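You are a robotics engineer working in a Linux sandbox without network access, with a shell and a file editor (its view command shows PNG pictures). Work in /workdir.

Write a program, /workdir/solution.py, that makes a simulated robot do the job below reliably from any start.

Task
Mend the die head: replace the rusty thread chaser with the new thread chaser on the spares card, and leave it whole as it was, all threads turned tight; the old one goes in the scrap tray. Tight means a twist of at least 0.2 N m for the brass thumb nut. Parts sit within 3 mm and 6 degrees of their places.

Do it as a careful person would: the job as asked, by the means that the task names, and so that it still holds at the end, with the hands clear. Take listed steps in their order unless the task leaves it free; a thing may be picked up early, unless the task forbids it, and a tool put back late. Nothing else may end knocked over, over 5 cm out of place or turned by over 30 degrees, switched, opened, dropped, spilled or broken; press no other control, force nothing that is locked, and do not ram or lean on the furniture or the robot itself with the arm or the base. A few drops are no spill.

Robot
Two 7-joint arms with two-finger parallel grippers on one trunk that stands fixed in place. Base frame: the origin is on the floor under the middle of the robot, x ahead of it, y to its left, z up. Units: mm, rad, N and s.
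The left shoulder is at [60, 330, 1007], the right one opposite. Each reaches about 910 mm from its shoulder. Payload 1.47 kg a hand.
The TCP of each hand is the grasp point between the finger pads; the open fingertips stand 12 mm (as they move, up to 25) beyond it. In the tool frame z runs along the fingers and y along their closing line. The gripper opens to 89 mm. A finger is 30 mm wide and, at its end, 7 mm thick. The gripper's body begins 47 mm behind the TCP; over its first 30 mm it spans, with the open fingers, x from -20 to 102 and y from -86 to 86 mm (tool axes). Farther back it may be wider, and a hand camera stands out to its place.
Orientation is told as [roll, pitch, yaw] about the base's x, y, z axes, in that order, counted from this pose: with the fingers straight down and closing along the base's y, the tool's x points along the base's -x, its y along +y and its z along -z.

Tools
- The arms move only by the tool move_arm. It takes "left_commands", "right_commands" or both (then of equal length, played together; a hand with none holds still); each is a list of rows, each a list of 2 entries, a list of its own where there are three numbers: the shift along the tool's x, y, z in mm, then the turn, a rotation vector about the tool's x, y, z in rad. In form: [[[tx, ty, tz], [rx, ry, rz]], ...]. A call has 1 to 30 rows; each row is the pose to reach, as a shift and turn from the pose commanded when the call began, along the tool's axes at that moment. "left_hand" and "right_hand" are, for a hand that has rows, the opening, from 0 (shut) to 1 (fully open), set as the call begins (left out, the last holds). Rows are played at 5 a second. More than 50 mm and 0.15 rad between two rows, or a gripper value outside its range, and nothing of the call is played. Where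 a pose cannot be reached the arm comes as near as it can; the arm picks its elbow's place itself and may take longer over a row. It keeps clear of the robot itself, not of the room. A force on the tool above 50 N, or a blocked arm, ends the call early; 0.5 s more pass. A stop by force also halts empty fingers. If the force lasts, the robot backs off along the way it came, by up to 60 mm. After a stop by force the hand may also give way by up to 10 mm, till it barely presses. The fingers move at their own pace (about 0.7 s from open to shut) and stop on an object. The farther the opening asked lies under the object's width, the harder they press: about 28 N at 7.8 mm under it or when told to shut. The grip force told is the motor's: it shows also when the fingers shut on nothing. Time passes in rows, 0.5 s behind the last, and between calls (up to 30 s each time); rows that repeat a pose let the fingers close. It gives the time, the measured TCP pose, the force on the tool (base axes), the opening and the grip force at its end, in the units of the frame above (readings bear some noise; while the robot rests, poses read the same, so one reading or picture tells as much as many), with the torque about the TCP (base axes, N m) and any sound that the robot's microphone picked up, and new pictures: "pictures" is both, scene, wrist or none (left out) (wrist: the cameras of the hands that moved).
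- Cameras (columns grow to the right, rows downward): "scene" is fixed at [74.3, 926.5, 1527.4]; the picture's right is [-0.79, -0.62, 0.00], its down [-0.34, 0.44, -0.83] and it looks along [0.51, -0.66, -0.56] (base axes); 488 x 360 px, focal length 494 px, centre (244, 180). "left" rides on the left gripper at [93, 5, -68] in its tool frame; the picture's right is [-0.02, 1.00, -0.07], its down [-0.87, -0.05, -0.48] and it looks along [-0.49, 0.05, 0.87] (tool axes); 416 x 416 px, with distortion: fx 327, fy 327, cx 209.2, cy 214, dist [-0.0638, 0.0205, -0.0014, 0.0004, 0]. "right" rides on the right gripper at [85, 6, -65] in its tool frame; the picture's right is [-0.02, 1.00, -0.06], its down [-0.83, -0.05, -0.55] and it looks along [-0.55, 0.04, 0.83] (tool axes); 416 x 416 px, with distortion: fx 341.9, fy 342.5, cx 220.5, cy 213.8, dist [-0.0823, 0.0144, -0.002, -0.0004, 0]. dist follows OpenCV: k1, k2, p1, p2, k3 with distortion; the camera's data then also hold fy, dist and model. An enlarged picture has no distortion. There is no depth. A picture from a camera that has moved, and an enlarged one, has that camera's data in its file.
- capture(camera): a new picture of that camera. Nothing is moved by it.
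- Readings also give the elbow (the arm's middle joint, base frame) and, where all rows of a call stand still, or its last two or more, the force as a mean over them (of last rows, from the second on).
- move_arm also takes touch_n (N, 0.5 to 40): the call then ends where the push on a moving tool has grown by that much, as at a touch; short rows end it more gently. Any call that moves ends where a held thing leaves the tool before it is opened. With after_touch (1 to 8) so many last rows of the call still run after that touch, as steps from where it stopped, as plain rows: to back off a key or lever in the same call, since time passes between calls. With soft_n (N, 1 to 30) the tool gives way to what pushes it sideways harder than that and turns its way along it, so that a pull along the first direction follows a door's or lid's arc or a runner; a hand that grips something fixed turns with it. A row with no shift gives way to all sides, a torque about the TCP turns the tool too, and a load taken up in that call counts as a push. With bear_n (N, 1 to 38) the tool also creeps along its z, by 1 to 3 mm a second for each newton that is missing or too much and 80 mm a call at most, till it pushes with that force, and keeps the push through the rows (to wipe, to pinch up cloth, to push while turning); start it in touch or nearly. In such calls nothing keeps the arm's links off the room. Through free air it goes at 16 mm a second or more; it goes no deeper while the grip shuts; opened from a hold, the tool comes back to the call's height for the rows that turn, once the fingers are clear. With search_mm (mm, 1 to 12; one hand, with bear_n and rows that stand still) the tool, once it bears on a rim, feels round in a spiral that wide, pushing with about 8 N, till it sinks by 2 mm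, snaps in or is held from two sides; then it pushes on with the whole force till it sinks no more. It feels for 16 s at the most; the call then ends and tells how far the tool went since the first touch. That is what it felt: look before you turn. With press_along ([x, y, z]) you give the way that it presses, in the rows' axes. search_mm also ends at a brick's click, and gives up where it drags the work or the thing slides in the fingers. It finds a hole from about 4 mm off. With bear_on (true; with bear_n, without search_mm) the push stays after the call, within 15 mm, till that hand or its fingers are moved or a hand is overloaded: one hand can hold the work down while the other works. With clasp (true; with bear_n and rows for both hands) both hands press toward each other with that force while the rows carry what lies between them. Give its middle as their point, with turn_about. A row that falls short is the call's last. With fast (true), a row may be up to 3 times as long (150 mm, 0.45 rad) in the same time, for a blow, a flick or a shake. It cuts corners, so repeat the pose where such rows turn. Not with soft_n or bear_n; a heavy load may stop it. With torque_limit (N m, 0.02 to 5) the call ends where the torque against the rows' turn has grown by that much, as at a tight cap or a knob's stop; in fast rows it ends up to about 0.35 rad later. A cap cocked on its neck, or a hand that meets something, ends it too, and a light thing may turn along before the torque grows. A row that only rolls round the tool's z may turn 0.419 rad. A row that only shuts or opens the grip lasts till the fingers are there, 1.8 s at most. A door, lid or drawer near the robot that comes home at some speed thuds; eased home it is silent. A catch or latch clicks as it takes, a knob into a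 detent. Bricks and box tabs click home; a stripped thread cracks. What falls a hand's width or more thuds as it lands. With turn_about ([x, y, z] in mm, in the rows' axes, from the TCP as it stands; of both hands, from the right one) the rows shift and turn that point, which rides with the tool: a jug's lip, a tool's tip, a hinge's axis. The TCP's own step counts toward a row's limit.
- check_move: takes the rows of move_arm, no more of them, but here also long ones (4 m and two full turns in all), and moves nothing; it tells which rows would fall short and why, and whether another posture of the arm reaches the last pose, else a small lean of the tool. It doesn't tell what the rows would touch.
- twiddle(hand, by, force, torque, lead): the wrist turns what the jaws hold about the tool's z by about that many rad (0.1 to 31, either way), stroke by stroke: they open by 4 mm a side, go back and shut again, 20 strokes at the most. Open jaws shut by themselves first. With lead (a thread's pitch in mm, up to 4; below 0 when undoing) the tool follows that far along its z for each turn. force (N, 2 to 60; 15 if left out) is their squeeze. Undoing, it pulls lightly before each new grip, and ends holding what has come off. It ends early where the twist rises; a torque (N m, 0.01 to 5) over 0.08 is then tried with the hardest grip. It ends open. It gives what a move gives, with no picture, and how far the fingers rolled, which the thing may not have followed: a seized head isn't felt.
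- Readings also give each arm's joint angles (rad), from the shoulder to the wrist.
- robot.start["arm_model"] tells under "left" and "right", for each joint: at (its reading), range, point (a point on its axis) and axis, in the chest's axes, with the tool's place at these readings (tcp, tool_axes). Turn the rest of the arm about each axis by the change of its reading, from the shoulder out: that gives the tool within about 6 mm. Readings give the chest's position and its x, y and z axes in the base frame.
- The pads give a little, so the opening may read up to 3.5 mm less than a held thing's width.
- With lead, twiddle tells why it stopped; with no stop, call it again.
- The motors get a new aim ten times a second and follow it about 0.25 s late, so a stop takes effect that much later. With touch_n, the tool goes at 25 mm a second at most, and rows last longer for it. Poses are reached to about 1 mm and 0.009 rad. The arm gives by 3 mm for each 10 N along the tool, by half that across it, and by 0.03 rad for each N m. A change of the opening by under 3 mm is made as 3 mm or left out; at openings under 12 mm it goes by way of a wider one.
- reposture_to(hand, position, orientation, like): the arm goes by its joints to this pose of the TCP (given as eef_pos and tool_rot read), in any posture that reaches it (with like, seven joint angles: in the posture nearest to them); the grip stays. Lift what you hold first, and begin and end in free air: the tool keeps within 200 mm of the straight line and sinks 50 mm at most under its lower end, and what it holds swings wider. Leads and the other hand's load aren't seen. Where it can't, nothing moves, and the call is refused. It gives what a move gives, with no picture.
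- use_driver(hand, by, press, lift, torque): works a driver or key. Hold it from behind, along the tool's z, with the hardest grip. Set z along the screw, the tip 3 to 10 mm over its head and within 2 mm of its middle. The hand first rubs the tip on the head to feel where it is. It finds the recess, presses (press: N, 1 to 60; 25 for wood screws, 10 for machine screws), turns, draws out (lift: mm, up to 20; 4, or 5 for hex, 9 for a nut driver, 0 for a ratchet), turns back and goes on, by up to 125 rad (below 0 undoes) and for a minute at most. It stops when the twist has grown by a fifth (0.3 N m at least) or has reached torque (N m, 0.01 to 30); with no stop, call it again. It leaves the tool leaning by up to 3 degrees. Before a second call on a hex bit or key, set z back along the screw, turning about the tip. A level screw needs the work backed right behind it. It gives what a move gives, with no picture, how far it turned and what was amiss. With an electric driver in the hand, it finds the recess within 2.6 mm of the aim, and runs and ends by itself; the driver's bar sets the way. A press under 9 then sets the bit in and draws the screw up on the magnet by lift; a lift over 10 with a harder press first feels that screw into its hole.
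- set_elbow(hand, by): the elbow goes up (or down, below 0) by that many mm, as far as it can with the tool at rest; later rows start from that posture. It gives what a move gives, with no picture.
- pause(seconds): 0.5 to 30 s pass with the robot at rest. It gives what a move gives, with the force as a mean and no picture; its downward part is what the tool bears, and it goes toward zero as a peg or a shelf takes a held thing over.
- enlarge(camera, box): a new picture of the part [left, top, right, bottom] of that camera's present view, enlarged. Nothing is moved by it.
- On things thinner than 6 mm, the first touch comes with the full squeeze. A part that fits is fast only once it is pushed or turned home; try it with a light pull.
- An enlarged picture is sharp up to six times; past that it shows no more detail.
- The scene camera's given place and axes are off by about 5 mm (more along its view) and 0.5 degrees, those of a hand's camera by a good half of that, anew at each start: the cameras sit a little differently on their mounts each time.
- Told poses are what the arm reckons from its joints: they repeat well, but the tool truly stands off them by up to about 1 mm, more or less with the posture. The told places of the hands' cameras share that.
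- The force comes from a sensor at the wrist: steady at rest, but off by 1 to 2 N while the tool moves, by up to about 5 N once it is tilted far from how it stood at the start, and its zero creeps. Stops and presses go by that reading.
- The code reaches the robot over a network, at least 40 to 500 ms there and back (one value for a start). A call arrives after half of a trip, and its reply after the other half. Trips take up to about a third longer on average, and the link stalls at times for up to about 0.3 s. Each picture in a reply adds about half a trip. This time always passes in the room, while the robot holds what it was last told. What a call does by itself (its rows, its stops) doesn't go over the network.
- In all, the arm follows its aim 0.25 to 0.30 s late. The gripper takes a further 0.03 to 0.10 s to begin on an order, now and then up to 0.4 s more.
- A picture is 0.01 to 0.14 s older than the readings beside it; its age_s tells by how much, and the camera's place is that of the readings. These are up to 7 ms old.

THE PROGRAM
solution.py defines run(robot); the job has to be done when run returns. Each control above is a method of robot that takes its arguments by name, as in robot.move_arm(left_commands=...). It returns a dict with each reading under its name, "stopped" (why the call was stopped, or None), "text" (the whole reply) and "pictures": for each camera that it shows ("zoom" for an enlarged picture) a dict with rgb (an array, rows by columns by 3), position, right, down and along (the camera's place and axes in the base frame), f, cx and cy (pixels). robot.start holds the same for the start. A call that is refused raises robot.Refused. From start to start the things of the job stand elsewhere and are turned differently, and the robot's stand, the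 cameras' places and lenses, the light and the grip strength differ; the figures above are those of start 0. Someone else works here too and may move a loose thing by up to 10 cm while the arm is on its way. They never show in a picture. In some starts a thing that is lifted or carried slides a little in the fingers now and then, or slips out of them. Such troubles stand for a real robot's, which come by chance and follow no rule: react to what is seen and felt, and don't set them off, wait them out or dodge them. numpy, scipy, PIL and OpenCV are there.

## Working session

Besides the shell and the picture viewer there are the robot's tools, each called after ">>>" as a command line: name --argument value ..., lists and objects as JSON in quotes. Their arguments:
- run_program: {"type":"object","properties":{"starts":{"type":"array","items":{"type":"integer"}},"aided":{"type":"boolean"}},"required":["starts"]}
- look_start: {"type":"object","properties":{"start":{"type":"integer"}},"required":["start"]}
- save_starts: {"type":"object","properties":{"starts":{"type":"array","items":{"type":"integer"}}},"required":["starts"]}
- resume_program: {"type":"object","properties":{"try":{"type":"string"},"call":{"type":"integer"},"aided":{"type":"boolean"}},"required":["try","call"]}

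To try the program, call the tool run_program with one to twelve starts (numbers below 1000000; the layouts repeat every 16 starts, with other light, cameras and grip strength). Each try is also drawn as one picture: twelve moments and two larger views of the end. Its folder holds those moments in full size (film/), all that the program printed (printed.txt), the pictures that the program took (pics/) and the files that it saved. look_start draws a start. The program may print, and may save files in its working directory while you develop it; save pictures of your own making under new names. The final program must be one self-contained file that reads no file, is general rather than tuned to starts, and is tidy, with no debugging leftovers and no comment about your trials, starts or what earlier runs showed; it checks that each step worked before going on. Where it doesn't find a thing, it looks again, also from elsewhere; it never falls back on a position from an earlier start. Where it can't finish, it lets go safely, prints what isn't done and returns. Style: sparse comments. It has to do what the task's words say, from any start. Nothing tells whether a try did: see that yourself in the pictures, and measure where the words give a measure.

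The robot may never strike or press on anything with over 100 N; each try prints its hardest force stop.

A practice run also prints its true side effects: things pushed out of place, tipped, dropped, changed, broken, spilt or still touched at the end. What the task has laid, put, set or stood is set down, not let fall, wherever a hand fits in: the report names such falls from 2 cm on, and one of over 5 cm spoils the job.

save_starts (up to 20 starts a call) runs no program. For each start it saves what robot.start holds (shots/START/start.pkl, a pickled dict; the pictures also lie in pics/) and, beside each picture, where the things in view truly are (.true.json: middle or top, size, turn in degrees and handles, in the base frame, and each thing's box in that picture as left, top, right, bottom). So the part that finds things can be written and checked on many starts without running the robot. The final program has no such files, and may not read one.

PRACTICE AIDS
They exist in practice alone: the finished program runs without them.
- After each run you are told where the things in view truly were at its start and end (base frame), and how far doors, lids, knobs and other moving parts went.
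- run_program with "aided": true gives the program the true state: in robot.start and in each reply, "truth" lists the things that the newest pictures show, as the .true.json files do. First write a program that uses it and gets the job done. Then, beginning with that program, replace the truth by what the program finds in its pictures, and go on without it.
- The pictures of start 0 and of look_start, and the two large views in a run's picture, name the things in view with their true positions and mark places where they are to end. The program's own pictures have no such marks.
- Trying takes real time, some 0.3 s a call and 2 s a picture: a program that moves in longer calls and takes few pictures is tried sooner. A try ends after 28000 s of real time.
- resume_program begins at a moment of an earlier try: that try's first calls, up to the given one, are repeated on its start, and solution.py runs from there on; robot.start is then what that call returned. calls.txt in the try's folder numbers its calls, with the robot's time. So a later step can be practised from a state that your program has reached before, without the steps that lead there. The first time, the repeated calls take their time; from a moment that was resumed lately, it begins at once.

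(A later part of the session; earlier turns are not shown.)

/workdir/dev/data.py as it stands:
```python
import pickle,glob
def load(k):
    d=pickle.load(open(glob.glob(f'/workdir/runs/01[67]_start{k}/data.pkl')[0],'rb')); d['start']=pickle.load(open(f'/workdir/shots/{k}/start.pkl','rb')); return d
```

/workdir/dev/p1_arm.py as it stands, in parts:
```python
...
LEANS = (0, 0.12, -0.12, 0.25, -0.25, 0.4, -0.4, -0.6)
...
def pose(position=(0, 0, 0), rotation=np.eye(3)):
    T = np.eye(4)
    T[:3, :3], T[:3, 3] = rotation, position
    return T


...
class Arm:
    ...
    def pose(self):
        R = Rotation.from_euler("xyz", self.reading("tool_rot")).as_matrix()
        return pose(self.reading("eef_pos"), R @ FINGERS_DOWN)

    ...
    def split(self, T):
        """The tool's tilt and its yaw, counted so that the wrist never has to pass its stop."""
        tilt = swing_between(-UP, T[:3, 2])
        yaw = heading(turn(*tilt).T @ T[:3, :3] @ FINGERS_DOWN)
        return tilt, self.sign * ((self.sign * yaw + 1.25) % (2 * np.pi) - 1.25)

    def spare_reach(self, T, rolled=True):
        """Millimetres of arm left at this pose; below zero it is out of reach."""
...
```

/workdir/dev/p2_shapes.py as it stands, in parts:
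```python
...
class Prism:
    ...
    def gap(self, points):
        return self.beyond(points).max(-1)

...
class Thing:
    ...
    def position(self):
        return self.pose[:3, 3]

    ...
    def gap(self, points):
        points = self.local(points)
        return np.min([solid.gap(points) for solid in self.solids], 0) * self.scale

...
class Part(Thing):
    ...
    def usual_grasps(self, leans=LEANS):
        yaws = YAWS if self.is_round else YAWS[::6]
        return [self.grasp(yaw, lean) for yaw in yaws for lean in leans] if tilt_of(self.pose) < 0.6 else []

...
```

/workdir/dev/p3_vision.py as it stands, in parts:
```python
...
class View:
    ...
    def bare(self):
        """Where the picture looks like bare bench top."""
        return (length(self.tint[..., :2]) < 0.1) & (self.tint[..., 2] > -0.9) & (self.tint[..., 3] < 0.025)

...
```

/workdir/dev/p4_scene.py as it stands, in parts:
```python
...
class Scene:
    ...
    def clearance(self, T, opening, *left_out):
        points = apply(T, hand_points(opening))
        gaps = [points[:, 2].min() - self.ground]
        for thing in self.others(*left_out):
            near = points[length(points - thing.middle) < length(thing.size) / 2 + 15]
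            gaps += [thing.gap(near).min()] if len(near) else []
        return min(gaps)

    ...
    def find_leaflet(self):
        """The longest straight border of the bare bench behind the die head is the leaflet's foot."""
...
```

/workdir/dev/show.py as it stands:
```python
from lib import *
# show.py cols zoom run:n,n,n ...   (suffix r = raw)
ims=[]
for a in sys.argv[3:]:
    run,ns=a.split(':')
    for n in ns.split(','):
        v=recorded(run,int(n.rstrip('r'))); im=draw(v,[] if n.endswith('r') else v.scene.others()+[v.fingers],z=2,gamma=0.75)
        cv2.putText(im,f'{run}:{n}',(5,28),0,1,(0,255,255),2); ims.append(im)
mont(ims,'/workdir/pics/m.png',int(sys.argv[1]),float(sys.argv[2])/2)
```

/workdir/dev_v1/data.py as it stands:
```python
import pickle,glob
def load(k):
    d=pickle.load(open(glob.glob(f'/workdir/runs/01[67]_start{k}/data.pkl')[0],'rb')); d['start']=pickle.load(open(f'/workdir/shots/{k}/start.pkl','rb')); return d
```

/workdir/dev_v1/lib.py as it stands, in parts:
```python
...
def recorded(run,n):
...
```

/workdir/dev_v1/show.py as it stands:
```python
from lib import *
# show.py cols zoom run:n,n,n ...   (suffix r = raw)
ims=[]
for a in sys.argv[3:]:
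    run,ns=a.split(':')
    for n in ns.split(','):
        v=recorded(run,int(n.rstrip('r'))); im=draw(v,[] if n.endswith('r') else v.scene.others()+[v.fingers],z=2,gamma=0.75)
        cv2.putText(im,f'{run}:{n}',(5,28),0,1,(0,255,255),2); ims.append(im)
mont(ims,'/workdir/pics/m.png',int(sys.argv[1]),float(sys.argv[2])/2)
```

```bash
cd /workdir/runs/022_start7; sed -n '286,305p;335,356p' log.txt | cut -c1-420; echo ....; sed -n '436,450p;496,594p' log.txt | cut -c1-260
```

```text
 > attempt  thumb nut@[659.5 -77.0 790.5 y-77.7 t0.0]
   > retire
     366 r 8 [410.0 -339.2 1000.0 y-17.2 t179.8] e [0.  0.8 0. ] F [-0.1 -0.2 -0.2] M 0.0 w 47.9 j [-2.   0.8  2.3]   
   > remove thumb nut@[659.5 -77.0 790.5 y-77.7 t0.0]
     > unscrew thumb nut@[659.5 -77.0 790.5 y-77.7 t0.0]
       > plan_strokes thumb nut@[659.5 -77.0 790.5 y-77.7 t0.0]
       < plan_strokes (right,0,-2.30,0.50) cpu 0.2
       > reach_for thumb nut@[659.5 -77.0 790.5 y0.0 t0.0] right G[0.0 0.0 39.5 y-131.8 t180.0]w26.8
         370 r 18 [659.6 -76.9 890.1 y-131.8 t179.8] e [0.1 0.1 0.1] F [-0.1 -0.1  0. ] M 0.01 w 47.9 j [-2.2 -0.9  2.2]   
         look 30
         support thumb nut@[659.2 -77.0 790.9 y0.3 t0.0] s0.994 (v30) 0.98
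         372 r 4 [659.7 -77.1 845.9 y-131.8 t179.8] e [ 0.5 -0.1  0.3] F [ 0.  -0.1  0.1] M 0.01 w 36.0 j [-2.2 -1.   2.2]   
         look 31
         support thumb nut@[659.2 -77.0 790.6 y1.7 t0.0] s0.994 (v31) 0.96
         374 r 4 [659.8 -77.2 844.9 y-130.2 t179.9] e [ 0.6 -0.2 -0.4] F [-0.2 -0.1 -0.2] M 0.01 w 36.0 j [-2.2 -1.   2.2] {'touch_n': 6}  
         376 r 4 [659.5 -77.3 830.0 y-130.2 t179.9] e [ 0.3 -0.3 -0.1] F [-0.2 -0.1  0.1] M 0.01 w 36.0 j [-2.2 -1.   2.2] {'touch_n': 6}  
       377 r 1 [659.3 -77.0 830.1 y-130.2 t179.9] e [0.1 0.  0. ] F [-1.3  0.5  0.7] M 0.01 w 27.4 j [-2.2 -1.   2.2]   
       380 r 8 [659.8 -76.5 830.6 y16.7 t179.6] e [0. 0. 0.] F [ 2.  -0.2 -0.1] M 0.03 w 27.4 j [-2.7 -0.8  3.1]   SHORT
       ['right hand out of reach, approached as far as the arm can: row 8 (row 8: joint 3, 7 at its end (1 is at the shoulder); short by 1.0 mm and 0.244 rad)', "right joints allow a turn about the tool's z of: [6.283, 0.0]"] [-2.68 -0.76  3.06  1.34  0.06  1.04 -3.06]
       381 r 1 [658.9 -76.1 830.9 y16.7 t179.6] e [-0.9  0.4  0.3] F [ 0.  -0.5  0.1] M 0.01 w 36.0 j [-2.7 -0.8  3.1]   
       429 r 1 [660.2 -76.7 833.3 y16.7 t179.5] e [0.1 0.  0. ] F [-0.2 -0.1 -0.4] M 0.01 w 36.0 j [-2.7 -0.8  3.1]   
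       432 r 10 [657.9 -74.6 833.5 y-130.1 t179.5] e [-3.5  2.5 -0.5] F [-0.2 -0.4 -0.6] M 0.0 w 36.0 j [-2.2 -0.9  2.4]   
       433 r 1 [659.5 -76.4 834.0 y-130.1 t179.7] e [-1.9  0.7  0. ] F [ 2.8 -1.5 -0.4] M 0.01 w 27.4 j [-2.2 -0.9  2.4]   
       435 r 8 [658.2 -77.2 834.6 y16.9 t179.2] e [0. 0. 0.] F [ 0.6 -4.2 -0.3] M -0.02 w 27.4 j [-2.7 -0.8  3.1]   SHORT
       ['right hand out of reach, approached as far as the arm can: row 8 (row 8: joint 3, 7 at its end (1 is at the shoulder); short by 1.0 mm and 0.244 rad)', "right joints allow a turn about the tool's z of: [6.283, 0.0]"] [-2.68 -0.76  3.06  1.33  0.05  1.06 -3.06]
       436 r 3 [658.3 -77.2 834.6 y16.9 t179.2] e [ 0.1  0.  -3. ] F [ 1.4 -4.1 -3.8] M 0.01 w 27.4 j [-2.7 -0.8  3.1]   
       438 r 3 [658.2 -77.2 834.6 y16.9 t179.2] e [ 0. -0.  0.] F [ 0.5 -3.6 -0.1] M -0.01 w 27.4 j [-2.7 -0.8  3.1]   
       439 r 1 [657.3 -74.3 834.5 y16.5 t179.8] e [-0.9  2.9 -0.1] F [-0.3 -0.5 -0.3] M 0.01 w 36.0 j [-2.7 -0.8  3.1]   
       442 r 10 [660.4 -74.0 834.2 y-130.4 t179.5] e [-1.1  3.2 -0.3] F [-0.4 -0.9 -0.1] M 0.01 w 36.0 j [-2.2 -0.9  2.4]   
       443 r 1 [660.9 -74.6 834.3 y-130.4 t179.6] e [-0.6  2.6 -0.2] F [ 1.8 -1.2 -0.2] M -0.01 w 27.4 j [-2.2 -0.9  2.4]   
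       446 r 8 [656.1 -77.8 835.0 y16.5 t179.2] e [0. 0. 0.] F [-13.6  -8.8   5.1] M -0.03 w 27.4 j [-2.7 -0.8  3.1]   SHORT
       ['right hand out of reach, approached as far as the arm can: row 8 (row 8: joint 3, 7 at its end (1 is at the shoulder); short by 1.0 mm and 0.244 rad)', "right joints allow a turn about the tool's z of: [6.283, 0.0]"] [-2.68 -0.76  3.06  1.33  0.06  1.07 -3.06]
       447 r 3 [656.1 -77.8 835.0 y16.5 t179.1] e [ 0.  0. -3.] F [-10.8  -8.    0.6] M -0.02 w 27.4 j [-2.7 -0.8  3.1]   
       448 r 3 [656.1 -77.8 835.0 y16.5 t179.0] e [0. 0. 0.] F [-13.3  -8.8   5. ] M -0.02 w 27.4 j [-2.7 -0.8  3.1]   
       450 r 1 [656.1 -77.8 835.0 y16.8 t179.0] e [0. 0. 0.] F [-0.2 -0.4 -0.3] M 0.0 w 36.0 j [-2.7 -0.8  3.1]   
       453 r 10 [665.5 -73.2 835.4 y-130.4 t179.0] e [0. 0. 0.] F [-0.2 -0.3 -0.1] M 0.01 w 36.0 j [-2.2 -0.9  2.3]   
       !! unscrew Trouble('the right arm fell short')
     !! remove Trouble('the right arm fell short')
   > free_hand
     454 r 3 [665.5 -73.2 835.4 y-130.3 t179.0] e [0. 0. 0.] F [-0.1 -0.5 -0.4] M 0.01 w 36.0 j [-2.2 -0.9  2.3]   
   > retire
     455 r 3 [664.9 -73.5 869.4 y-130.3 t179.0] e [-0.6 -0.3  0.1] F [ 0.1  0.  -0.6] M 0.01 w 36.0 j [-2.3 -0.9  2.3]   
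....
       ['right hand out of reach, approached as far as the arm can: row 8 (row 8: joint 3, 7 at its end (1 is at the shoulder); short by 1.0 mm and 0.297 rad)', "right joints allow a turn about the tool's z of: [6.283, 0.0]"] [-2.68 -0.75  3.05  1.34  0.06  1.
       529 r 3 [656.6 -77.4 837.3 y16.8 t179.1] e [ 0.1  0.1 -3. ] F [-5.5 -6.7 -1.1] M -0.01 w 27.4 j [-2.7 -0.8  3.1]   
       531 r 3 [656.6 -77.4 837.3 y16.8 t179.2] e [ 0.1  0.1 -0. ] F [-8.2 -7.7  3.5] M -0.01 w 27.4 j [-2.7 -0.8  3.1]   
       532 r 1 [656.5 -77.5 837.4 y17.0 t179.2] e [0.  0.  0.1] F [-0.1 -0.7 -0.1] M 0.01 w 36.0 j [-2.7 -0.8  3.1]   
       535 r 10 [661.0 -74.2 837.4 y-126.2 t179.0] e [2.8 3.8 0.2] F [-0.2 -0.6  0. ] M 0.01 w 36.0 j [-2.2 -0.9  2.4]   
       536 r 1 [660.8 -74.3 837.4 y-126.2 t179.0] e [2.6 3.7 0.2] F [-0.6 -0.2  0.2] M -0.01 w 26.6 j [-2.2 -0.9  2.4]   
       539 r 8 [656.8 -78.3 838.0 y16.7 t179.8] e [0. 0. 0.] F [-11.4  -8.3   4.5] M -0.03 w 26.6 j [-2.7 -0.7  3.1]   SHORT
       ['right hand out of reach, approached as far as the arm can: row 8 (row 8: joint 3, 7 at its end (1 is at the shoulder); short by 1.0 mm and 0.314 rad)', "right joints allow a turn about the tool's z of: [6.283, 0.0]"] [-2.68 -0.74  3.06  1.34  0.06  1.
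       540 r 3 [656.9 -78.3 838.0 y16.7 t179.8] e [ 0.1 -0.  -3. ] F [-9.7 -7.3  0.5] M -0.02 w 26.6 j [-2.7 -0.7  3.1]   
       542 r 4 [657.0 -78.4 838.0 y16.7 t179.8] e [ 0.2 -0.1  0. ] F [-12.7  -8.8   5. ] M -0.02 w 26.6 j [-2.7 -0.7  3.1]   
       543 r 1 [657.1 -78.6 838.0 y16.9 t179.8] e [ 0.3 -0.3  0. ] F [-0.2 -0.6 -0.1] M 0.01 w 36.0 j [-2.7 -0.7  3.1]   
       546 r 10 [661.3 -72.6 838.3 y-126.2 t179.1] e [0. 0. 0.] F [-0.3 -0.7  0. ] M 0.02 w 36.0 j [-2.2 -0.9  2.4]   
       !! unscrew Trouble('the right arm fell short')
     !! remove Trouble('the right arm fell short')
   > free_hand
   > remove thumb nut@[660.4 -77.4 797.7 y145.4 t0.0]
     > unscrew thumb nut@[660.4 -77.4 797.7 y145.4 t0.0]
       > plan_strokes thumb nut@[660.4 -77.4 797.7 y145.4 t0.0]
       < plan_strokes (right,0,-2.30,0.50) cpu 0.1
       > reach_for thumb nut@[660.4 -77.4 797.7 y0.0 t0.0] right G[0.0 0.0 39.5 y-131.8 t180.0]w26.8
         577 r 6 [659.8 -76.6 897.1 y-131.6 t180.0] e [-0.6  0.8 -0.2] F [-0.1 -0.6  0.2] M 0.02 w 47.9 j [-2.3 -0.8  2.3]   
         look 44
         support thumb nut@[660.6 -77.4 797.8 y-0.1 t0.0] s0.994 (v44) 0.97
         579 r 4 [659.9 -75.9 852.1 y-131.5 t179.9] e [-0.7  1.5 -0.5] F [-0.1 -0.7  0.1] M 0.01 w 36.0 j [-2.3 -0.9  2.4]   
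         look 45
         support thumb nut@[660.4 -77.4 797.6 y-1.3 t0.0] s0.994 (v45) 0.96
         581 r 4 [660.0 -76.0 852.3 y-132.8 t179.8] e [-0.4  1.4  0. ] F [-0.1 -0.7  0.3] M 0.01 w 36.0 j [-2.3 -0.9  2.4] {'touch_n': 6}  
         582 r 3 [660.3 -77.5 852.4 y-133.3 t179.8] e [-0.3  0.7  0.1] F [-0.2 -0.5  0.1] M 0.01 w 36.0 j [-2.3 -0.9  2.4] {'touch_n': 6}  
         584 r 4 [660.2 -77.3 837.2 y-133.3 t179.8] e [-0.2  0.1  0.1] F [-0.2 -0.4  0.1] M 0.01 w 36.0 j [-2.3 -0.9  2.4] {'touch_n': 6}  
       586 r 1 [660.4 -77.5 837.3 y-133.3 t179.8] e [ 0.  -0.1  0.2] F [ 0.4 -1.2  0.2] M 0.03 w 27.4 j [-2.3 -0.9  2.4]   
       588 r 8 [660.7 -77.4 837.9 y16.8 t179.4] e [0. 0. 0.] F [ 5.3 -0.7  0.2] M -0.01 w 27.4 j [-2.7 -0.7  3.1]   SHORT
       ['right hand out of reach, approached as far as the arm can: row 8 (row 8: joint 3, 7 at its end (1 is at the shoulder); short by 1.0 mm and 0.192 rad)', "right joints allow a turn about the tool's z of: [6.283, 0.0]"] [-2.68 -0.75  3.06  1.34  0.05  1.
       589 r 3 [660.6 -77.4 838.0 y16.8 t179.4] e [-0.1 -0.  -2.9] F [ 7.1  0.4 -3.7] M 0.0 w 27.4 j [-2.7 -0.7  3.1]   
       591 r 3 [660.6 -77.5 837.9 y16.8 t179.4] e [-0.1 -0.1  0. ] F [ 5.1 -0.8  0.2] M 0.0 w 27.4 j [-2.7 -0.7  3.1]   
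       592 r 1 [660.5 -77.5 837.9 y17.0 t179.5] e [-0.2 -0.1  0. ] F [ 0.  -0.9  0.2] M 0.01 w 36.0 j [-2.7 -0.7  3.1]   
       595 r 10 [659.4 -76.2 837.6 y-133.1 t179.7] e [-1.3  1.2 -0.1] F [-0.1 -0.3  0.4] M 0.01 w 36.0 j [-2.2 -0.9  2.3]   
       596 r 1 [660.1 -77.5 838.0 y-133.1 t179.8] e [-0.6 -0.1  0.3] F [ 2.3 -1.6  0.1] M -0.01 w 27.4 j [-2.2 -0.9  2.3]   
       599 r 8 [660.6 -77.2 838.5 y17.0 t179.5] e [0. 0. 0.] F [ 2.  -4.   0.5] M 0.0 w 27.4 j [-2.7 -0.8  3.1]   SHORT
       ['right hand out of reach, approached as far as the arm can: row 8 (row 8: joint 3, 7 at its end (1 is at the shoulder); short by 1.0 mm and 0.175 rad)', "right joints allow a turn about the tool's z of: [6.283, 0.0]"] [-2.69 -0.76  3.06  1.32  0.05  1.
       600 r 3 [660.6 -77.2 838.5 y17.1 t179.4] e [ 0.  0. -3.] F [ 3.8 -2.4 -3.8] M 0.02 w 27.4 j [-2.7 -0.8  3.1]   
       602 r 3 [660.6 -77.2 838.5 y17.1 t179.3] e [ 0. -0. -0.] F [ 2.6 -3.4  0.2] M 0.0 w 27.4 j [-2.7 -0.8  3.1]   
       603 r 1 [660.7 -77.2 838.6 y17.3 t179.3] e [ 0.1 -0.   0.1] F [-0.1 -0.8  0. ] M 0.01 w 36.0 j [-2.7 -0.8  3.1]   
       606 r 10 [659.1 -75.9 837.8 y-133.3 t179.9] e [-1.7  1.6 -0.4] F [ 0.1 -0.8  0.1] M 0.01 w 36.0 j [-2.2 -0.9  2.4]   
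       607 r 1 [660.5 -77.0 838.0 y-133.4 t180.0] e [-0.3  0.5 -0.2] F [ 2.4 -2.4  0.1] M 0.02 w 26.6 j [-2.2 -0.9  2.4]   
       610 r 8 [660.1 -76.6 838.5 y16.8 t179.3] e [0. 0. 0.] F [ 1.4 -4.2  0.1] M 0.02 w 26.6 j [-2.7 -0.8  3.1]   SHORT
       ['right hand out of reach, approached as far as the arm can: row 8 (row 8: joint 3, 7 at its end (1 is at the shoulder); short by 1.0 mm and 0.175 rad)', "right joints allow a turn about the tool's z of: [6.283, 0.0]"] [-2.68 -0.76  3.06  1.32  0.05  1.
       611 r 3 [658.7 -75.0 841.3 y16.7 t179.6] e [-1.4  1.6 -0.2] F [ 0.2 -0.6 -0.8] M 0.02 w 26.6 j [-2.7 -0.8  3.1]   
       613 r 3 [658.9 -74.6 837.7 y16.6 t179.6] e [-1.2  2.  -0.8] F [-0.1 -0.8 -0.4] M 0.02 w 26.6 j [-2.7 -0.8  3.1]   
       614 r 5 [658.5 -74.7 846.5 y16.6 t179.6] e [-1.6  1.9  0. ] F [-0.2 -0.4 -0.7] M 0.01 w 26.6 j [-2.7 -0.7  3.1] {'touch_n': 8}  
       > take thumb nut@[660.8 -77.5 807.2 y160.4 t0.0]
         look 46
     > park
       > carry [596.0 -138.0 737.6 y148.3 t0.0]
         616 r 1 [658.4 -74.9 848.1 y16.6 t179.6] e [-1.7  1.7 -0.7] F [-0.1 -0.6 -0.7] M 0.01 w 26.6 j [-2.7 -0.7  3.1]   
         618 r 8 [616.0 -112.6 833.8 y15.5 t179.1] e [0. 0. 0.] F [-0.2 -0.7 -0.1] M 0.02 w 0.0 j [-2.7 -0.6  3.1]  row 6 (right hand): the held thing left the tool; the commanded  SHORT
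         ['right hand out of reach, approached as far as the arm can: row 5 (row 5: joint 3, 7 at its end (1 is at the shoulder); short by 11.0 mm and 0.017 rad)', "right joints allow a turn about the tool's z of: [6.283, 0.0]", 'stopped in row 6 (right hand):
         !! carry Trouble('the thumb nut slipped out of the fingers')
       !! park Trouble('the thumb nut slipped out of the fingers')
     !! remove Trouble('the thumb nut slipped out of the fingers')
   > free_hand
     619 r 3 [616.0 -112.6 833.8 y15.5 t179.1] e [0. 0. 0.] F [ 0.  -0.6 -0.1] M 0.01 w 0.0 j [-2.7 -0.6  3.1]   
   > retire
     620 r 3 [616.3 -112.6 870.1 y15.5 t179.1] e [ 0.3 -0.   0.5] F [-0.1 -0.8 -0.1] M 0.01 w 0.0 j [-2.7 -0.5  3. ]   
     623 r 9 [409.3 -339.7 1000.1 y-17.1 t179.8] e [-0.7  0.3  0.1] F [-0.1 -0.6  0. ] M 0.01 w 0.0 j [-2.4  0.5  2.5]   
   > check_head
     > look_at_head
       > look_round [651.52 -39.27 785.36] 90
         627 r 11 [659.5 -36.2 875.8 y14.8 t179.8] e [-1.2  0.7  0.4] F [ 0.  -0.3  0.2] M 0.01 w 79.9 j [-0.1  1.   1. ]   
         look 47
         630 r 9 [658.6 -44.8 875.5 y-37.0 t179.8] e [-0.5  0.2  0.1] F [ 0.  -0.4 -0.2] M 0.01 w 79.9 j [-0.1  1.   0.9]   
         look 48
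       < look_round (v47,v48) cpu 0.1
     < look_at_head (v47,v48) cpu 0.1
     > track_head (v47,v48)
       support die head@[651.5 -39.6 737.4 y102.9 t0.0] s0.994 (v47,v48) 0.83
     < track_head True cpu 0.6
   < check_head (v47,v48) cpu 0.7
   > locate thumb nut@[616.8 -113.0 794.5 y147.2 t1.1]
     > look_round [ 616.66 -112.82  753.82] 125 61.50 (0.00,1.10,2.20)
       634 r 10 [608.4 -116.1 879.3 y21.5 t179.7] e [-0.8 -0.4  0.5] F [-0.2 -0.5 -0.2] M 0.01 w 79.9 j [-0.5  0.9  1.2]   
       look 49
       637 r 11 [610.6 -107.5 879.8 y-41.9 t179.8] e [-0.1 -0.   1. ] F [-0.1 -0.8 -0.1] M 0.02 w 79.9 j [-0.4  0.8  1.1]   
       look 50
       640 r 7 [615.5 -104.5 879.8 y-81.8 t179.7] e [-0.   0.4  1. ] F [-0.1 -0.6 -0.2] M 0.01 w 79.9 j [-0.3  0.7  0.9]   
       look 51
     < look_round (v49,v50,v51) cpu 0.2
     > discover thumb nut@[616.8 -113.0 794.5 y147.2 t1.1] (v49,v50,v51) [ 616.66 -112.82  753.82]
       support thumb nut@[630.0 -173.2 742.3 y92.6 t61.2] s0.994 (v49,v50,v51) 0.57
       support thumb nut@[626.4 -160.8 764.0 y-5.7 t164.9] s0.994 (v49,v50,v51) 0.91
       > recognise thumb nut@[616.8 -113.0 794.5 y147.2 t1.1] thumb nut@[626.4 -160.8 764.0 y-5.7 t164.9] (v49,v50,v51)
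         support thumb nut@[626.4 -160.8 764.0 y-6.3 t164.9] s0.994 (v49,v50,v51) 0.91
         support thumb nut@[633.6 -160.6 738.7 y-7.4 t16.7] s0.994 (v49,v50,v51) 0.56
       < recognise True cpu 0.4
     < discover True cpu 4.2
   < locate None cpu 4.3
   > remove thumb nut@[626.4 -160.8 764.0 y10.7 t164.9]
     > retire
       647 r 11 [409.4 -340.3 1000.1 y-17.1 t179.8] e [-0.6 -0.3  0.1] F [-0.1 -0.5  0.2] M 0.01 w 79.9 j [-1.9  0.9  2.2]   
     > restand thumb nut@[626.4 -160.8 764.0 y10.7 t164.9] 
       > pick thumb nut@[626.4 -160.8 764.0 y10.7 t164.9] (right,G[-18.1 0.0 3.5 y180.0 t22.5]w26.8,[598.2 -149.5 750.8 y100.7 t90.0])
         > reach_for thumb nut@[626.4 -160.8 764.0 y10.7 t164.9] right G[-18.1 0.0 3.5 y180.0 t22.5]w26.8
           653 r 24 [651.8 -156.0 869.5 y-169.3 t172.6] e [-0.4 -0.   0.1] F [ 0.  -0.4  0.5] M 0.01 w 47.2 j [-0.1  0.8  0.6]   
           look 52
           support thumb nut@[626.5 -161.4 764.0 y14.2 t164.9] s0.994 (v52) 0.95
           656 r 7 [643.5 -156.5 799.4 y-166.0 t172.6] e [-0.9  0.4  0.4] F [-0.2 -1.   0.5] M 0.01 w 35.3 j [-0.2  0.9  0.6]   
           look 53
           support thumb nut@[626.3 -161.4 763.5 y14.1 t164.9] s0.994 (v53) 0.94
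           657 r 4 [643.4 -156.7 798.8 y-166.0 t172.6] e [-0.7  0.2  0.3] F [ 0.  -1.   0.5] M 0.0 w 35.3 j [-0.2  0.9  0.6] {'touch_n': 6}  
           660 r 4 [644.2 -156.7 769.5 y-166.0 t172.6] e [0. 0. 0.] F [-0.2 -0.9  1.4] M 0.0 w 35.3 j [-0.1  0.9  0.6] {'touch_n': 6} row 3 (right hand): the force on the tool changed by as much as  
           !! reach_for Trouble('the fingers met something beside the thumb nut')
         !! pick Trouble('the fingers met something beside the thumb nut')
       !! restand Trouble('the fingers met something beside the thumb nut')
     !! remove Trouble('the fingers met something beside the thumb nut')
   > free_hand
```

```bash
cd /workdir/runs/022_start8; n=$(grep -n 'attempt  new thread' log.txt | head -1 | cut -d: -f1); sed -n "$n,\$p" log.txt | grep -v -E '^\s+(support|> look_|< look_)' | cut -c1-200 | head -120
```

```text
 > attempt  new thread chaser@[672.3 186.2 730.7 y121.5 t0.0]
   > retire
     438 l 5 [604.2 323.3 862.5 y30.1 t179.7] e [ 0.   0.3 -0.1] F [ 0.   0.5 -0.5] M 0.0 w 16.7 j [-0.9  0.7  1.1]   
     440 l 7 [410.7 340.1 999.3 y16.8 t179.8] e [ 0.7  0.1 -0.7] F [ 0.   0.5 -0.7] M 0.01 w 16.7 j [-2.   0.8  2.2]   
   > insert new thread chaser@[672.3 186.2 730.7 y121.5 t0.0]
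     > fetch new thread chaser@[672.3 186.2 730.7 y121.5 t0.0] 
       > pick new thread chaser@[672.3 186.2 730.7 y121.5 t0.0] (left,G[0.0 0.0 38.1 y-0.0 t180.0]w11.5,[634.3 94.2 756.1 y119.8 t0.0])
         > reach_for new thread chaser@[672.3 186.2 730.7 y121.5 t0.0] left G[0.0 0.0 38.1 y-0.0 t180.0]w11.5
           444 l 17 [672.5 186.2 861.4 y121.2 t179.6] e [ 0.2 -0.  -1.2] F [ 0.5 -0.2 -0.4] M 0.0 w 28.9 j [-2.2 -0.9  2.1]   
           look 38
           447 l 8 [672.4 186.3 783.5 y121.1 t179.7] e [-0.1 -0.  -0.5] F [ 0.8  0.1 -0.2] M 0.0 w 16.7 j [-2.3 -1.   2.2]   
           look 39
           !! reach_for Trouble('the new thread chaser is no longer under the hand')
         !! pick Trouble('the new thread chaser is no longer under the hand')
       !! fetch Trouble('the new thread chaser is no longer under the hand')
     !! insert Trouble('the new thread chaser is no longer under the hand')
   > free_hand
     449 l 3 [672.5 186.4 783.6 y121.2 t179.7] e [-0.   0.1 -0.4] F [ 1.1 -0.1 -0.5] M 0.0 w 16.7 j [-2.3 -1.   2.2]   
   > retire
     451 l 5 [672.4 187.1 862.2 y121.1 t179.6] e [-0.1  0.7 -0.4] F [ 0.4 -0.3 -1.1] M 0.0 w 16.7 j [-2.2 -0.9  2.1]   
     455 l 17 [410.1 339.1 1000.1 y17.3 t179.8] e [ 0.1 -0.9  0.1] F [ 0.4 -0.3 -1. ] M 0.0 w 16.7 j [-0.6 -0.5  0.4]   
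   > check_head
         461 l 10 [657.6 67.8 867.9 y-12.5 t179.8] e [-0.   0.1 -0.3] F [ 0.8  0.2 -0.9] M 0.0 w 79.4 j [-0.2  1.   1.1]   
         look 40
         465 l 12 [652.6 78.1 867.4 y62.1 t179.8] e [-0.2 -0.  -0.8] F [ 1.   0.4 -0.9] M 0.0 w 79.4 j [-0.2  0.9  0.9]   
         look 41
     > track_head (v40,v41)
     < track_head True cpu 0.6
   < check_head (v40,v41) cpu 0.7
   > locate new thread chaser@[672.5 186.3 730.8 y121.5 t0.0]
       469 l 12 [665.7 186.0 868.9 y-13.4 t179.7] e [-0.3 -0.1  0.2] F [ 0.1  0.3 -0.7] M -0.01 w 79.4 j [-0.5  1.   1.1]   
       look 42
       472 l 11 [668.2 177.8 868.9 y49.7 t179.7] e [-0.4 -0.4  0.2] F [ 0.6  0.1 -0.8] M 0.0 w 79.4 j [-0.4  0.9  1. ]   
       look 43
       476 l 11 [677.0 177.1 868.9 y112.6 t179.7] e [0.1 0.2 0.2] F [ 0.2 -0.5 -0.5] M 0.0 w 79.4 j [-0.3  0.8  0.8]   
       look 44
     > discover new thread chaser@[672.5 186.3 730.8 y121.5 t0.0] (v42,v43,v44) [673.79 184.26 743.74]
       > recognise new thread chaser@[672.5 186.3 730.8 y121.5 t0.0] new thread chaser@[728.6 248.8 737.9 y136.2 t2.6] (v42,v43,v44)
       < recognise True cpu 1.9
     < discover True cpu 31.9
   < locate None cpu 32.1
   > insert new thread chaser@[732.4 253.6 752.3 y135.7 t180.0]
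     > fetch new thread chaser@[732.4 253.6 752.3 y135.7 t180.0] 
       > restand new thread chaser@[732.4 253.6 752.3 y135.7 t180.0] 
         > pick new thread chaser@[732.4 253.6 752.3 y135.7 t180.0] (left,G[-15.5 0.0 -4.7 y0.0 t61.9]w11.5,[582.6 210.4 745.0 y45.7 t90.0])
           > reach_for new thread chaser@[732.4 253.6 752.3 y135.7 t180.0] left G[-15.5 0.0 -4.7 y0.0 t61.9]w11.5
             509 l 11 [683.2 301.7 862.4 y135.2 t118.1] e [-0.2  0.3 -0.3] F [ 1.  -0.4 -0.4] M -0.03 w 31.2 j [-1.3  1.2  1.2]   
             look 45
             512 l 9 [721.0 265.1 784.0 y135.8 t118.1] e [-0.2  0.6  0. ] F [ 0.5  0.3 -0.6] M -0.04 w 19.4 j [-1.   1.4  1.1]   
             look 46
             514 l 4 [720.9 265.0 784.1 y135.8 t118.1] e [-0.2  0.4 -0. ] F [ 0.7  0.2 -0.8] M -0.04 w 19.4 j [-1.   1.4  1.1] {'touch_n': 6}  
             516 l 4 [721.1 265.1 764.4 y135.7 t118.4] e [0. 0. 0.] F [ 0.6 -0.3  0.3] M 0.0 w 19.4 j [-1.   1.4  1. ] {'touch_n': 6} row 1 (left hand): the force on the tool changed by as much as w 
             !! reach_for Trouble('the fingers met something beside the new thread chaser')
           !! pick Trouble('the fingers met something beside the new thread chaser')
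         !! restand Trouble('the fingers met something beside the new thread chaser')
       !! fetch Trouble('the fingers met something beside the new thread chaser')
     !! insert Trouble('the fingers met something beside the new thread chaser')
   > free_hand
     518 l 3 [721.2 265.2 764.6 y135.8 t118.3] e [0.1 0.1 0.2] F [ 0.8 -0.5  0.4] M 0.01 w 19.4 j [-1.   1.4  1. ]   
   > retire
     520 l 7 [720.5 264.6 862.6 y135.8 t118.2] e [-0.7 -0.6 -0.1] F [ 0.5 -0.2 -0.3] M 0.0 w 19.4 j [-1.1  1.2  1.2]   
     525 l 21 [409.6 339.6 999.8 y17.4 t179.7] e [-0.4 -0.4 -0.2] F [ 0.2 -0.2 -0.4] M 0.01 w 19.4 j [-1.8  0.9  2.2]   
   > check_head
         528 l 10 [657.4 70.7 868.3 y10.6 t179.9] e [-0.1 -0.7 -0. ] F [ 0.3  0.  -1.1] M 0.01 w 80.2 j [-0.2  1.   1.1]   
         look 47
         530 l 6 [655.1 75.4 868.0 y39.3 t179.9] e [-0.5 -0.2 -0.3] F [ 0.6  0.2 -0.5] M 0.01 w 80.2 j [-0.2  1.   1. ]   
         look 48
     > track_head (v47,v48)
     < track_head True cpu 0.6
   < check_head (v47,v48) cpu 0.7
   > locate new thread chaser@[732.2 253.9 752.5 y136.0 t180.0]
       533 l 8 [697.6 259.1 863.9 y-6.2 t168.6] e [-0.4 -0.1 -0.5] F [ 0.4 -0.3 -0.3] M 0.03 w 80.2 j [-0.7  0.9  1.1]   
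       look 49
       536 l 11 [713.9 250.1 867.9 y57.0 t174.2] e [ 0.2 -0.2  0.4] F [ 0.2 -0.3 -0.3] M 0.01 w 80.2 j [-0.5  0.9  1. ]   
       look 50
       540 l 11 [708.9 251.3 866.9 y119.3 t168.6] e [-0.8 -0.1 -0. ] F [ 0.4 -0.1 -0.8] M 0.02 w 80.2 j [-0.5  0.8  0.8]   
       look 51
     > discover new thread chaser@[732.2 253.9 752.5 y136.0 t180.0] (v49,v50,v51) [730.48 255.58 743.49]
       > recognise new thread chaser@[732.2 253.9 752.5 y136.0 t180.0] new thread chaser@[732.2 253.7 730.9 y136.7 t0.6] (v49,v50,v51)
       < recognise True cpu 1.4
     < discover True cpu 13.8
   < locate None cpu 13.9
   > insert new thread chaser@[732.3 253.6 730.8 y136.6 t0.0]
     > fetch new thread chaser@[732.3 253.6 730.8 y136.6 t0.0] 
       > restand new thread chaser@[732.3 253.6 730.8 y136.6 t0.0] 
         !! restand Trouble('neither hand can grip the new thread chaser as it lies')
       !! fetch Trouble('neither hand can grip the new thread chaser as it lies')
     !! insert Trouble('neither hand can grip the new thread chaser as it lies')
   > free_hand
     555 l 3 [709.0 251.2 867.1 y119.2 t168.6] e [-0.7 -0.2  0.2] F [ 0.2 -0.3 -0.5] M 0.02 w 80.2 j [-0.5  0.8  0.8]   
   > retire
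     560 l 17 [409.8 339.9 999.2 y17.3 t179.6] e [-0.2 -0.1 -0.8] F [ 0.6 -0.1 -0.7] M 0.01 w 80.2 j [-1.9  0.9  2.2]   
   > check_head
         562 l 10 [648.8 71.2 868.3 y-12.2 t174.1] e [-0.2 -0.1 -0.3] F [ 0.2  0.2 -0.4] M 0.02 w 80.2 j [-0.3  0.9  1.1]   
         look 52
         566 l 12 [653.0 78.2 868.2 y62.1 t179.7] e [0.6 0.1 0.1] F [ 0.8 -0.2 -0.7] M 0.0 w 80.2 j [-0.2  0.9  0.9]   
         look 53
     > track_head (v52,v53)
     < track_head True cpu 0.7
   < check_head (v52,v53) cpu 0.8
   > locate new thread chaser@[732.3 253.6 730.8 y136.6 t0.0]
       570 l 11 [726.1 252.7 868.1 y-6.5 t179.9] e [-0.1 -0.2 -0.4] F [ 0.4 -0.4 -0.8] M 0.0 w 80.2 j [-0.4  1.   1. ]   
       look 54
       573 l 11 [717.9 247.0 867.7 y56.5 t174.2] e [0.6 0.3 0.2] F [ 0.5 -0.5 -0.7] M 0.03 w 80.2 j [-0.5  0.9  0.9]   
       look 55
       576 l 11 [725.6 246.5 868.8 y119.5 t174.0] e [-0.   0.1  0.4] F [ 0.5 -0.5 -0.5] M 0.02 w 80.2 j [-0.4  0.8  0.7]   
       look 56
     > discover new thread chaser@[732.3 253.6 730.8 y136.6 t0.0] (v54,v55,v56) [734.11 251.93 743.51]
       > recognise new thread chaser@[732.3 253.6 730.8 y136.6 t0.0] new thread chaser@[732.5 253.7 730.7 y136.4 t0.2] (v54,v55,v56)
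       < recognise True cpu 1.4
     < discover True cpu 12.6
   < locate None cpu 12.7
   > insert new thread chaser@[732.5 253.7 730.7 y136.4 t0.0]
     > fetch new thread chaser@[732.5 253.7 730.7 y136.4 t0.0] 
       > restand new thread chaser@[732.5 253.7 730.7 y136.4 t0.0] 
         !! restand Trouble('neither hand can grip the new thread chaser as it lies')
       !! fetch Trouble('neither hand can grip the new thread chaser as it lies')
     !! insert Trouble('neither hand can grip the new thread chaser as it lies')
   > free_hand
     591 l 3 [725.5 246.4 868.5 y119.4 t174.2] e [-0.1 -0.   0.1] F [ 0.5 -0.4 -0.7] M 0.01 w 80.2 j [-0.4  0.8  0.7]   
```

View /workdir/runs/022_start8/film.png

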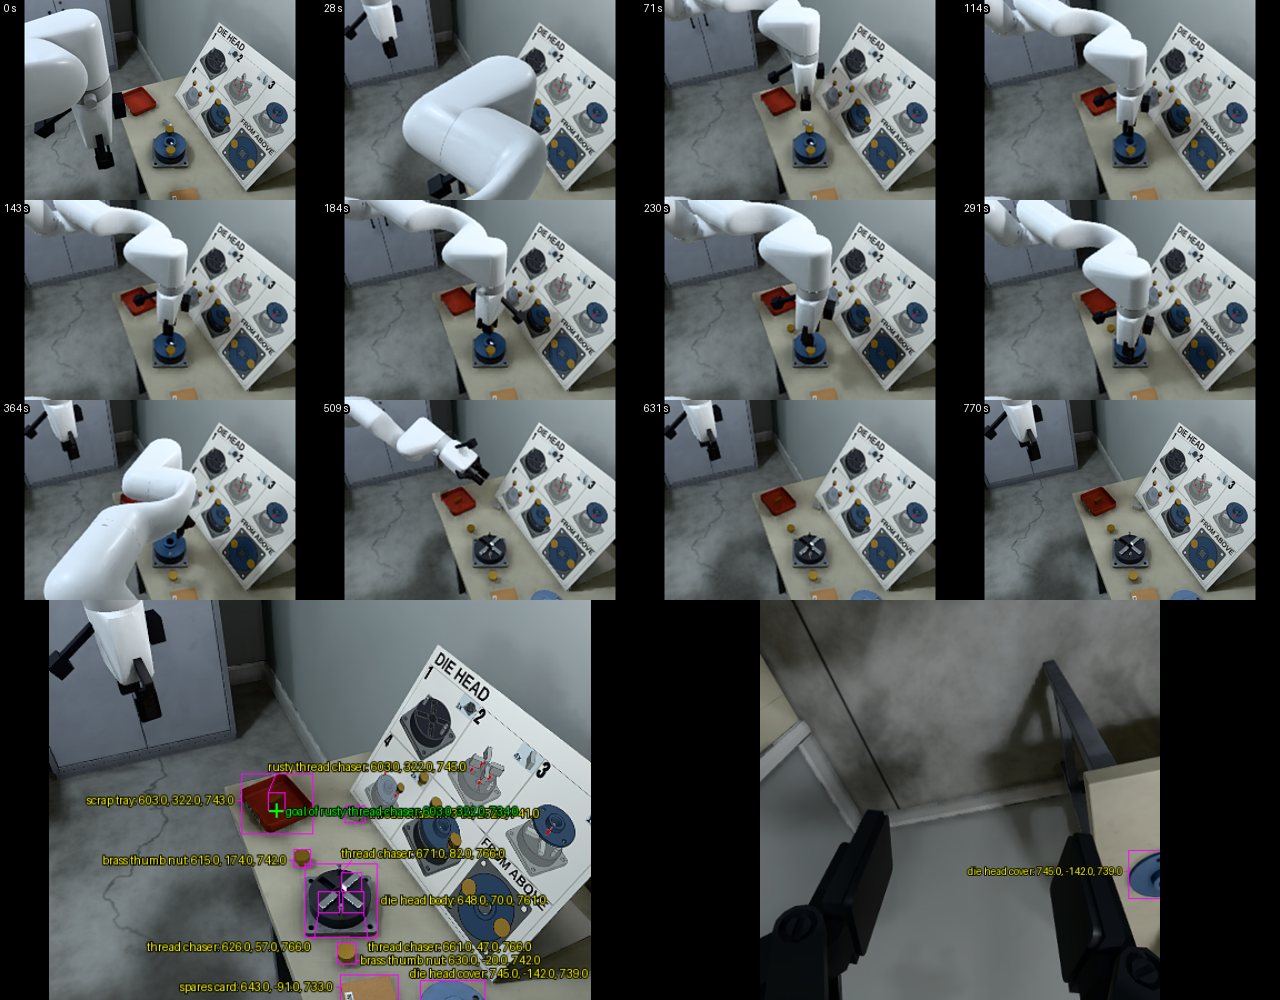

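```bash
cd /workdir/dev; export OMP_NUM_THREADS=1; cat > t_a.py <<'E'
from lib import *
v=recorded('022_start8',54); sc=v.scene
sc.bare=cv2.imread('/workdir/runs/022_start8/bare.png',0)[::-1,::-1]>0
sc.leaflet=sc.find_leaflet(); print(sc.leaflet.pose, sc.leaflet.solids[0].outline)
p=sc.spare; print(p.pose, sc.leaflet.gap(p.position[None]))
class R: pass
import pickle
R.start=pickle.load(open(glob.glob('/workdir/shots/*/start.pkl')[0],'rb'))
arms=[Arm(R,'left'),Arm(R,'right')]
for g in p.usual_grasps(LEANS+(-0.8,-1.0)):
    T=p.pose@g.tool
    print(np.round(arms[0].split(T)[0],2),round(arms[0].split(T)[1],2),[round(a.spare_reach(T)) for a in arms], round(sc.clearance(T,g.opening,p),1))
print(R.start['arm_model'])
E
python3 t_a.py; python3 show.py 3 1 022_start8:44r,46r,54r,55r,56r,50r
```

```text
[[  0.93  -0.15   0.34 774.82]
 [  0.14   0.99   0.05  88.78]
 [ -0.34   0.     0.94 730.51]
 [  0.     0.     0.     1.  ]] [[  -4. -210.]
 [ 200. -210.]
 [ 200.  242.]
 [  -4.  242.]]
[[ -0.73  -0.69   0.   732.33]
 [  0.69  -0.73   0.   253.62]
 [ -0.    -0.     1.   730.79]
 [  0.     0.     0.     1.  ]] [12.41]
[-0.  0.  0.] 2.38 [40, -100] -51.5
[ 0.08  0.09 -0.  ] 2.38 [15, -177] -58.9
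[-0.08 -0.09  0.  ] 2.38 [64, -100] -42.5
[ 0.17  0.18 -0.  ] 2.38 [-13, -182] -66.3
[-0.17 -0.18  0.  ] 2.38 [88, -100] -32.1
[ 0.28  0.29 -0.  ] 2.38 [-45, -189] -73.6
[-0.28 -0.29  0.  ] 2.38 [112, -100] -19.5
[-0.41 -0.44  0.  ] 2.38 [139, -100] -8.7
[-0.55 -0.58  0.  ] 2.38 [158, -100] -2.7
[-0.69 -0.73  0.  ] 2.38 [169, -100] 4.3
[-0.  0.  0.] -0.76 [-100, -173] -29.9
[-0.08 -0.09  0.  ] -0.76 [-100, -171] -25.2
[ 0.08  0.09 -0.  ] -0.76 [-100, -177] -33.9
[-0.17 -0.18  0.  ] -0.76 [-100, -169] -20.3
[ 0.17  0.18 -0.  ] -0.76 [-100, -182] -38.4
[-0.28 -0.29  0.  ] -0.76 [-100, -169] -14.9
[ 0.28  0.29 -0.  ] -0.76 [-100, -189] -47.6
[ 0.41  0.44 -0.  ] -0.76 [-100, -200] -83.9
[ 0.55  0.58 -0.  ] -0.76 [-100, -213] -101.3
[ 0.69  0.73 -0.  ] -0.76 [-100, -228] -99.7
{'left': {'at': [1.18281, -0.64315, -0.73356, 2.08933, -0.41434, 1.56032, -2.57733], 'range': [[-3.05433, 3.05433], [-2.02458, 2.05949], [-3.05433, 3.05433], [-0.05236, 3.15905], [-3.05433, 3.05433], [-1.65806, 3.10669], [-3.05433, 3.05433]], 'point': [[60.0, 330.0, 0.0], [60.0, 330.0, 0.0], [-6.5, 492.7, 234.5], [37.9, 477.1, 257.8], [344.8, 320.5, 325.5], [344.8, 320.5, 325.5], [409.2, 280.0, 228.6]], 'axis': [[0.0, 0.0, -1.0], [0.9257, 0.3783, 0.0], [0.2269, -0.5552, -0.8002], [0.4849, 0.7769, -0.4016], [-0.8461, 0.533, 0.0097], [0.533, 0.8461, 0.0011], [-0.0013, -0.0005, 1.0]], 'slides': [False, False, False, False, False, False, False], 'tcp': [409.4, 280.1, 78.8], 'tool_axes': [[-1.0, -0.0021, -0.0013], [-0.0021, 1.0, 0.0005], [0.0013, 0.0005, -1.0]]}, 'right': {'at': [0.93044, -0.1686, -0.41434, 2.01062, -0.07103, 1.28474, -2.60106], 'range': [[-3.05433, 3.05433], [-2.02458, 2.05949], [-3.05433, 3.05433], [-0.05236, 3.15905], [-3.05433, 3.05433], [-1.65806, 3.10669], [-3.05433, 3.05433]], 'point':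 [[60.0, -330.0, 0.0], [60.0, -330.0, 0.0], [30.6, -369.4, 288.8], [75.9, -344.1, 296.9], [379.1, -168.3, 274.9], [379.1, -168.3, 274.9], [444.3, -129.1, 178.1]], 'axis': [[0.0, 0.0, 1.0], [-0.8019, 0.5975, 0.0], [-0.1003, -0.1346, 0.9858], [-0.4968, 0.8652, 0.0676], [0.8227, 0.4943, -0.2808], [-0.5152, 0.8571, -0.0006], [0.0015, 0.0002, -1.0]], 'slides': [False, False, False, False, False, False, False], 'tcp': [444.6, -129.0, 28.3], 'tool_axes': [[-1.0, -0.0008, -0.0015], [-0.0008, 1.0, 0.0002], [0.0015, 0.0002, -1.0]]}}
```

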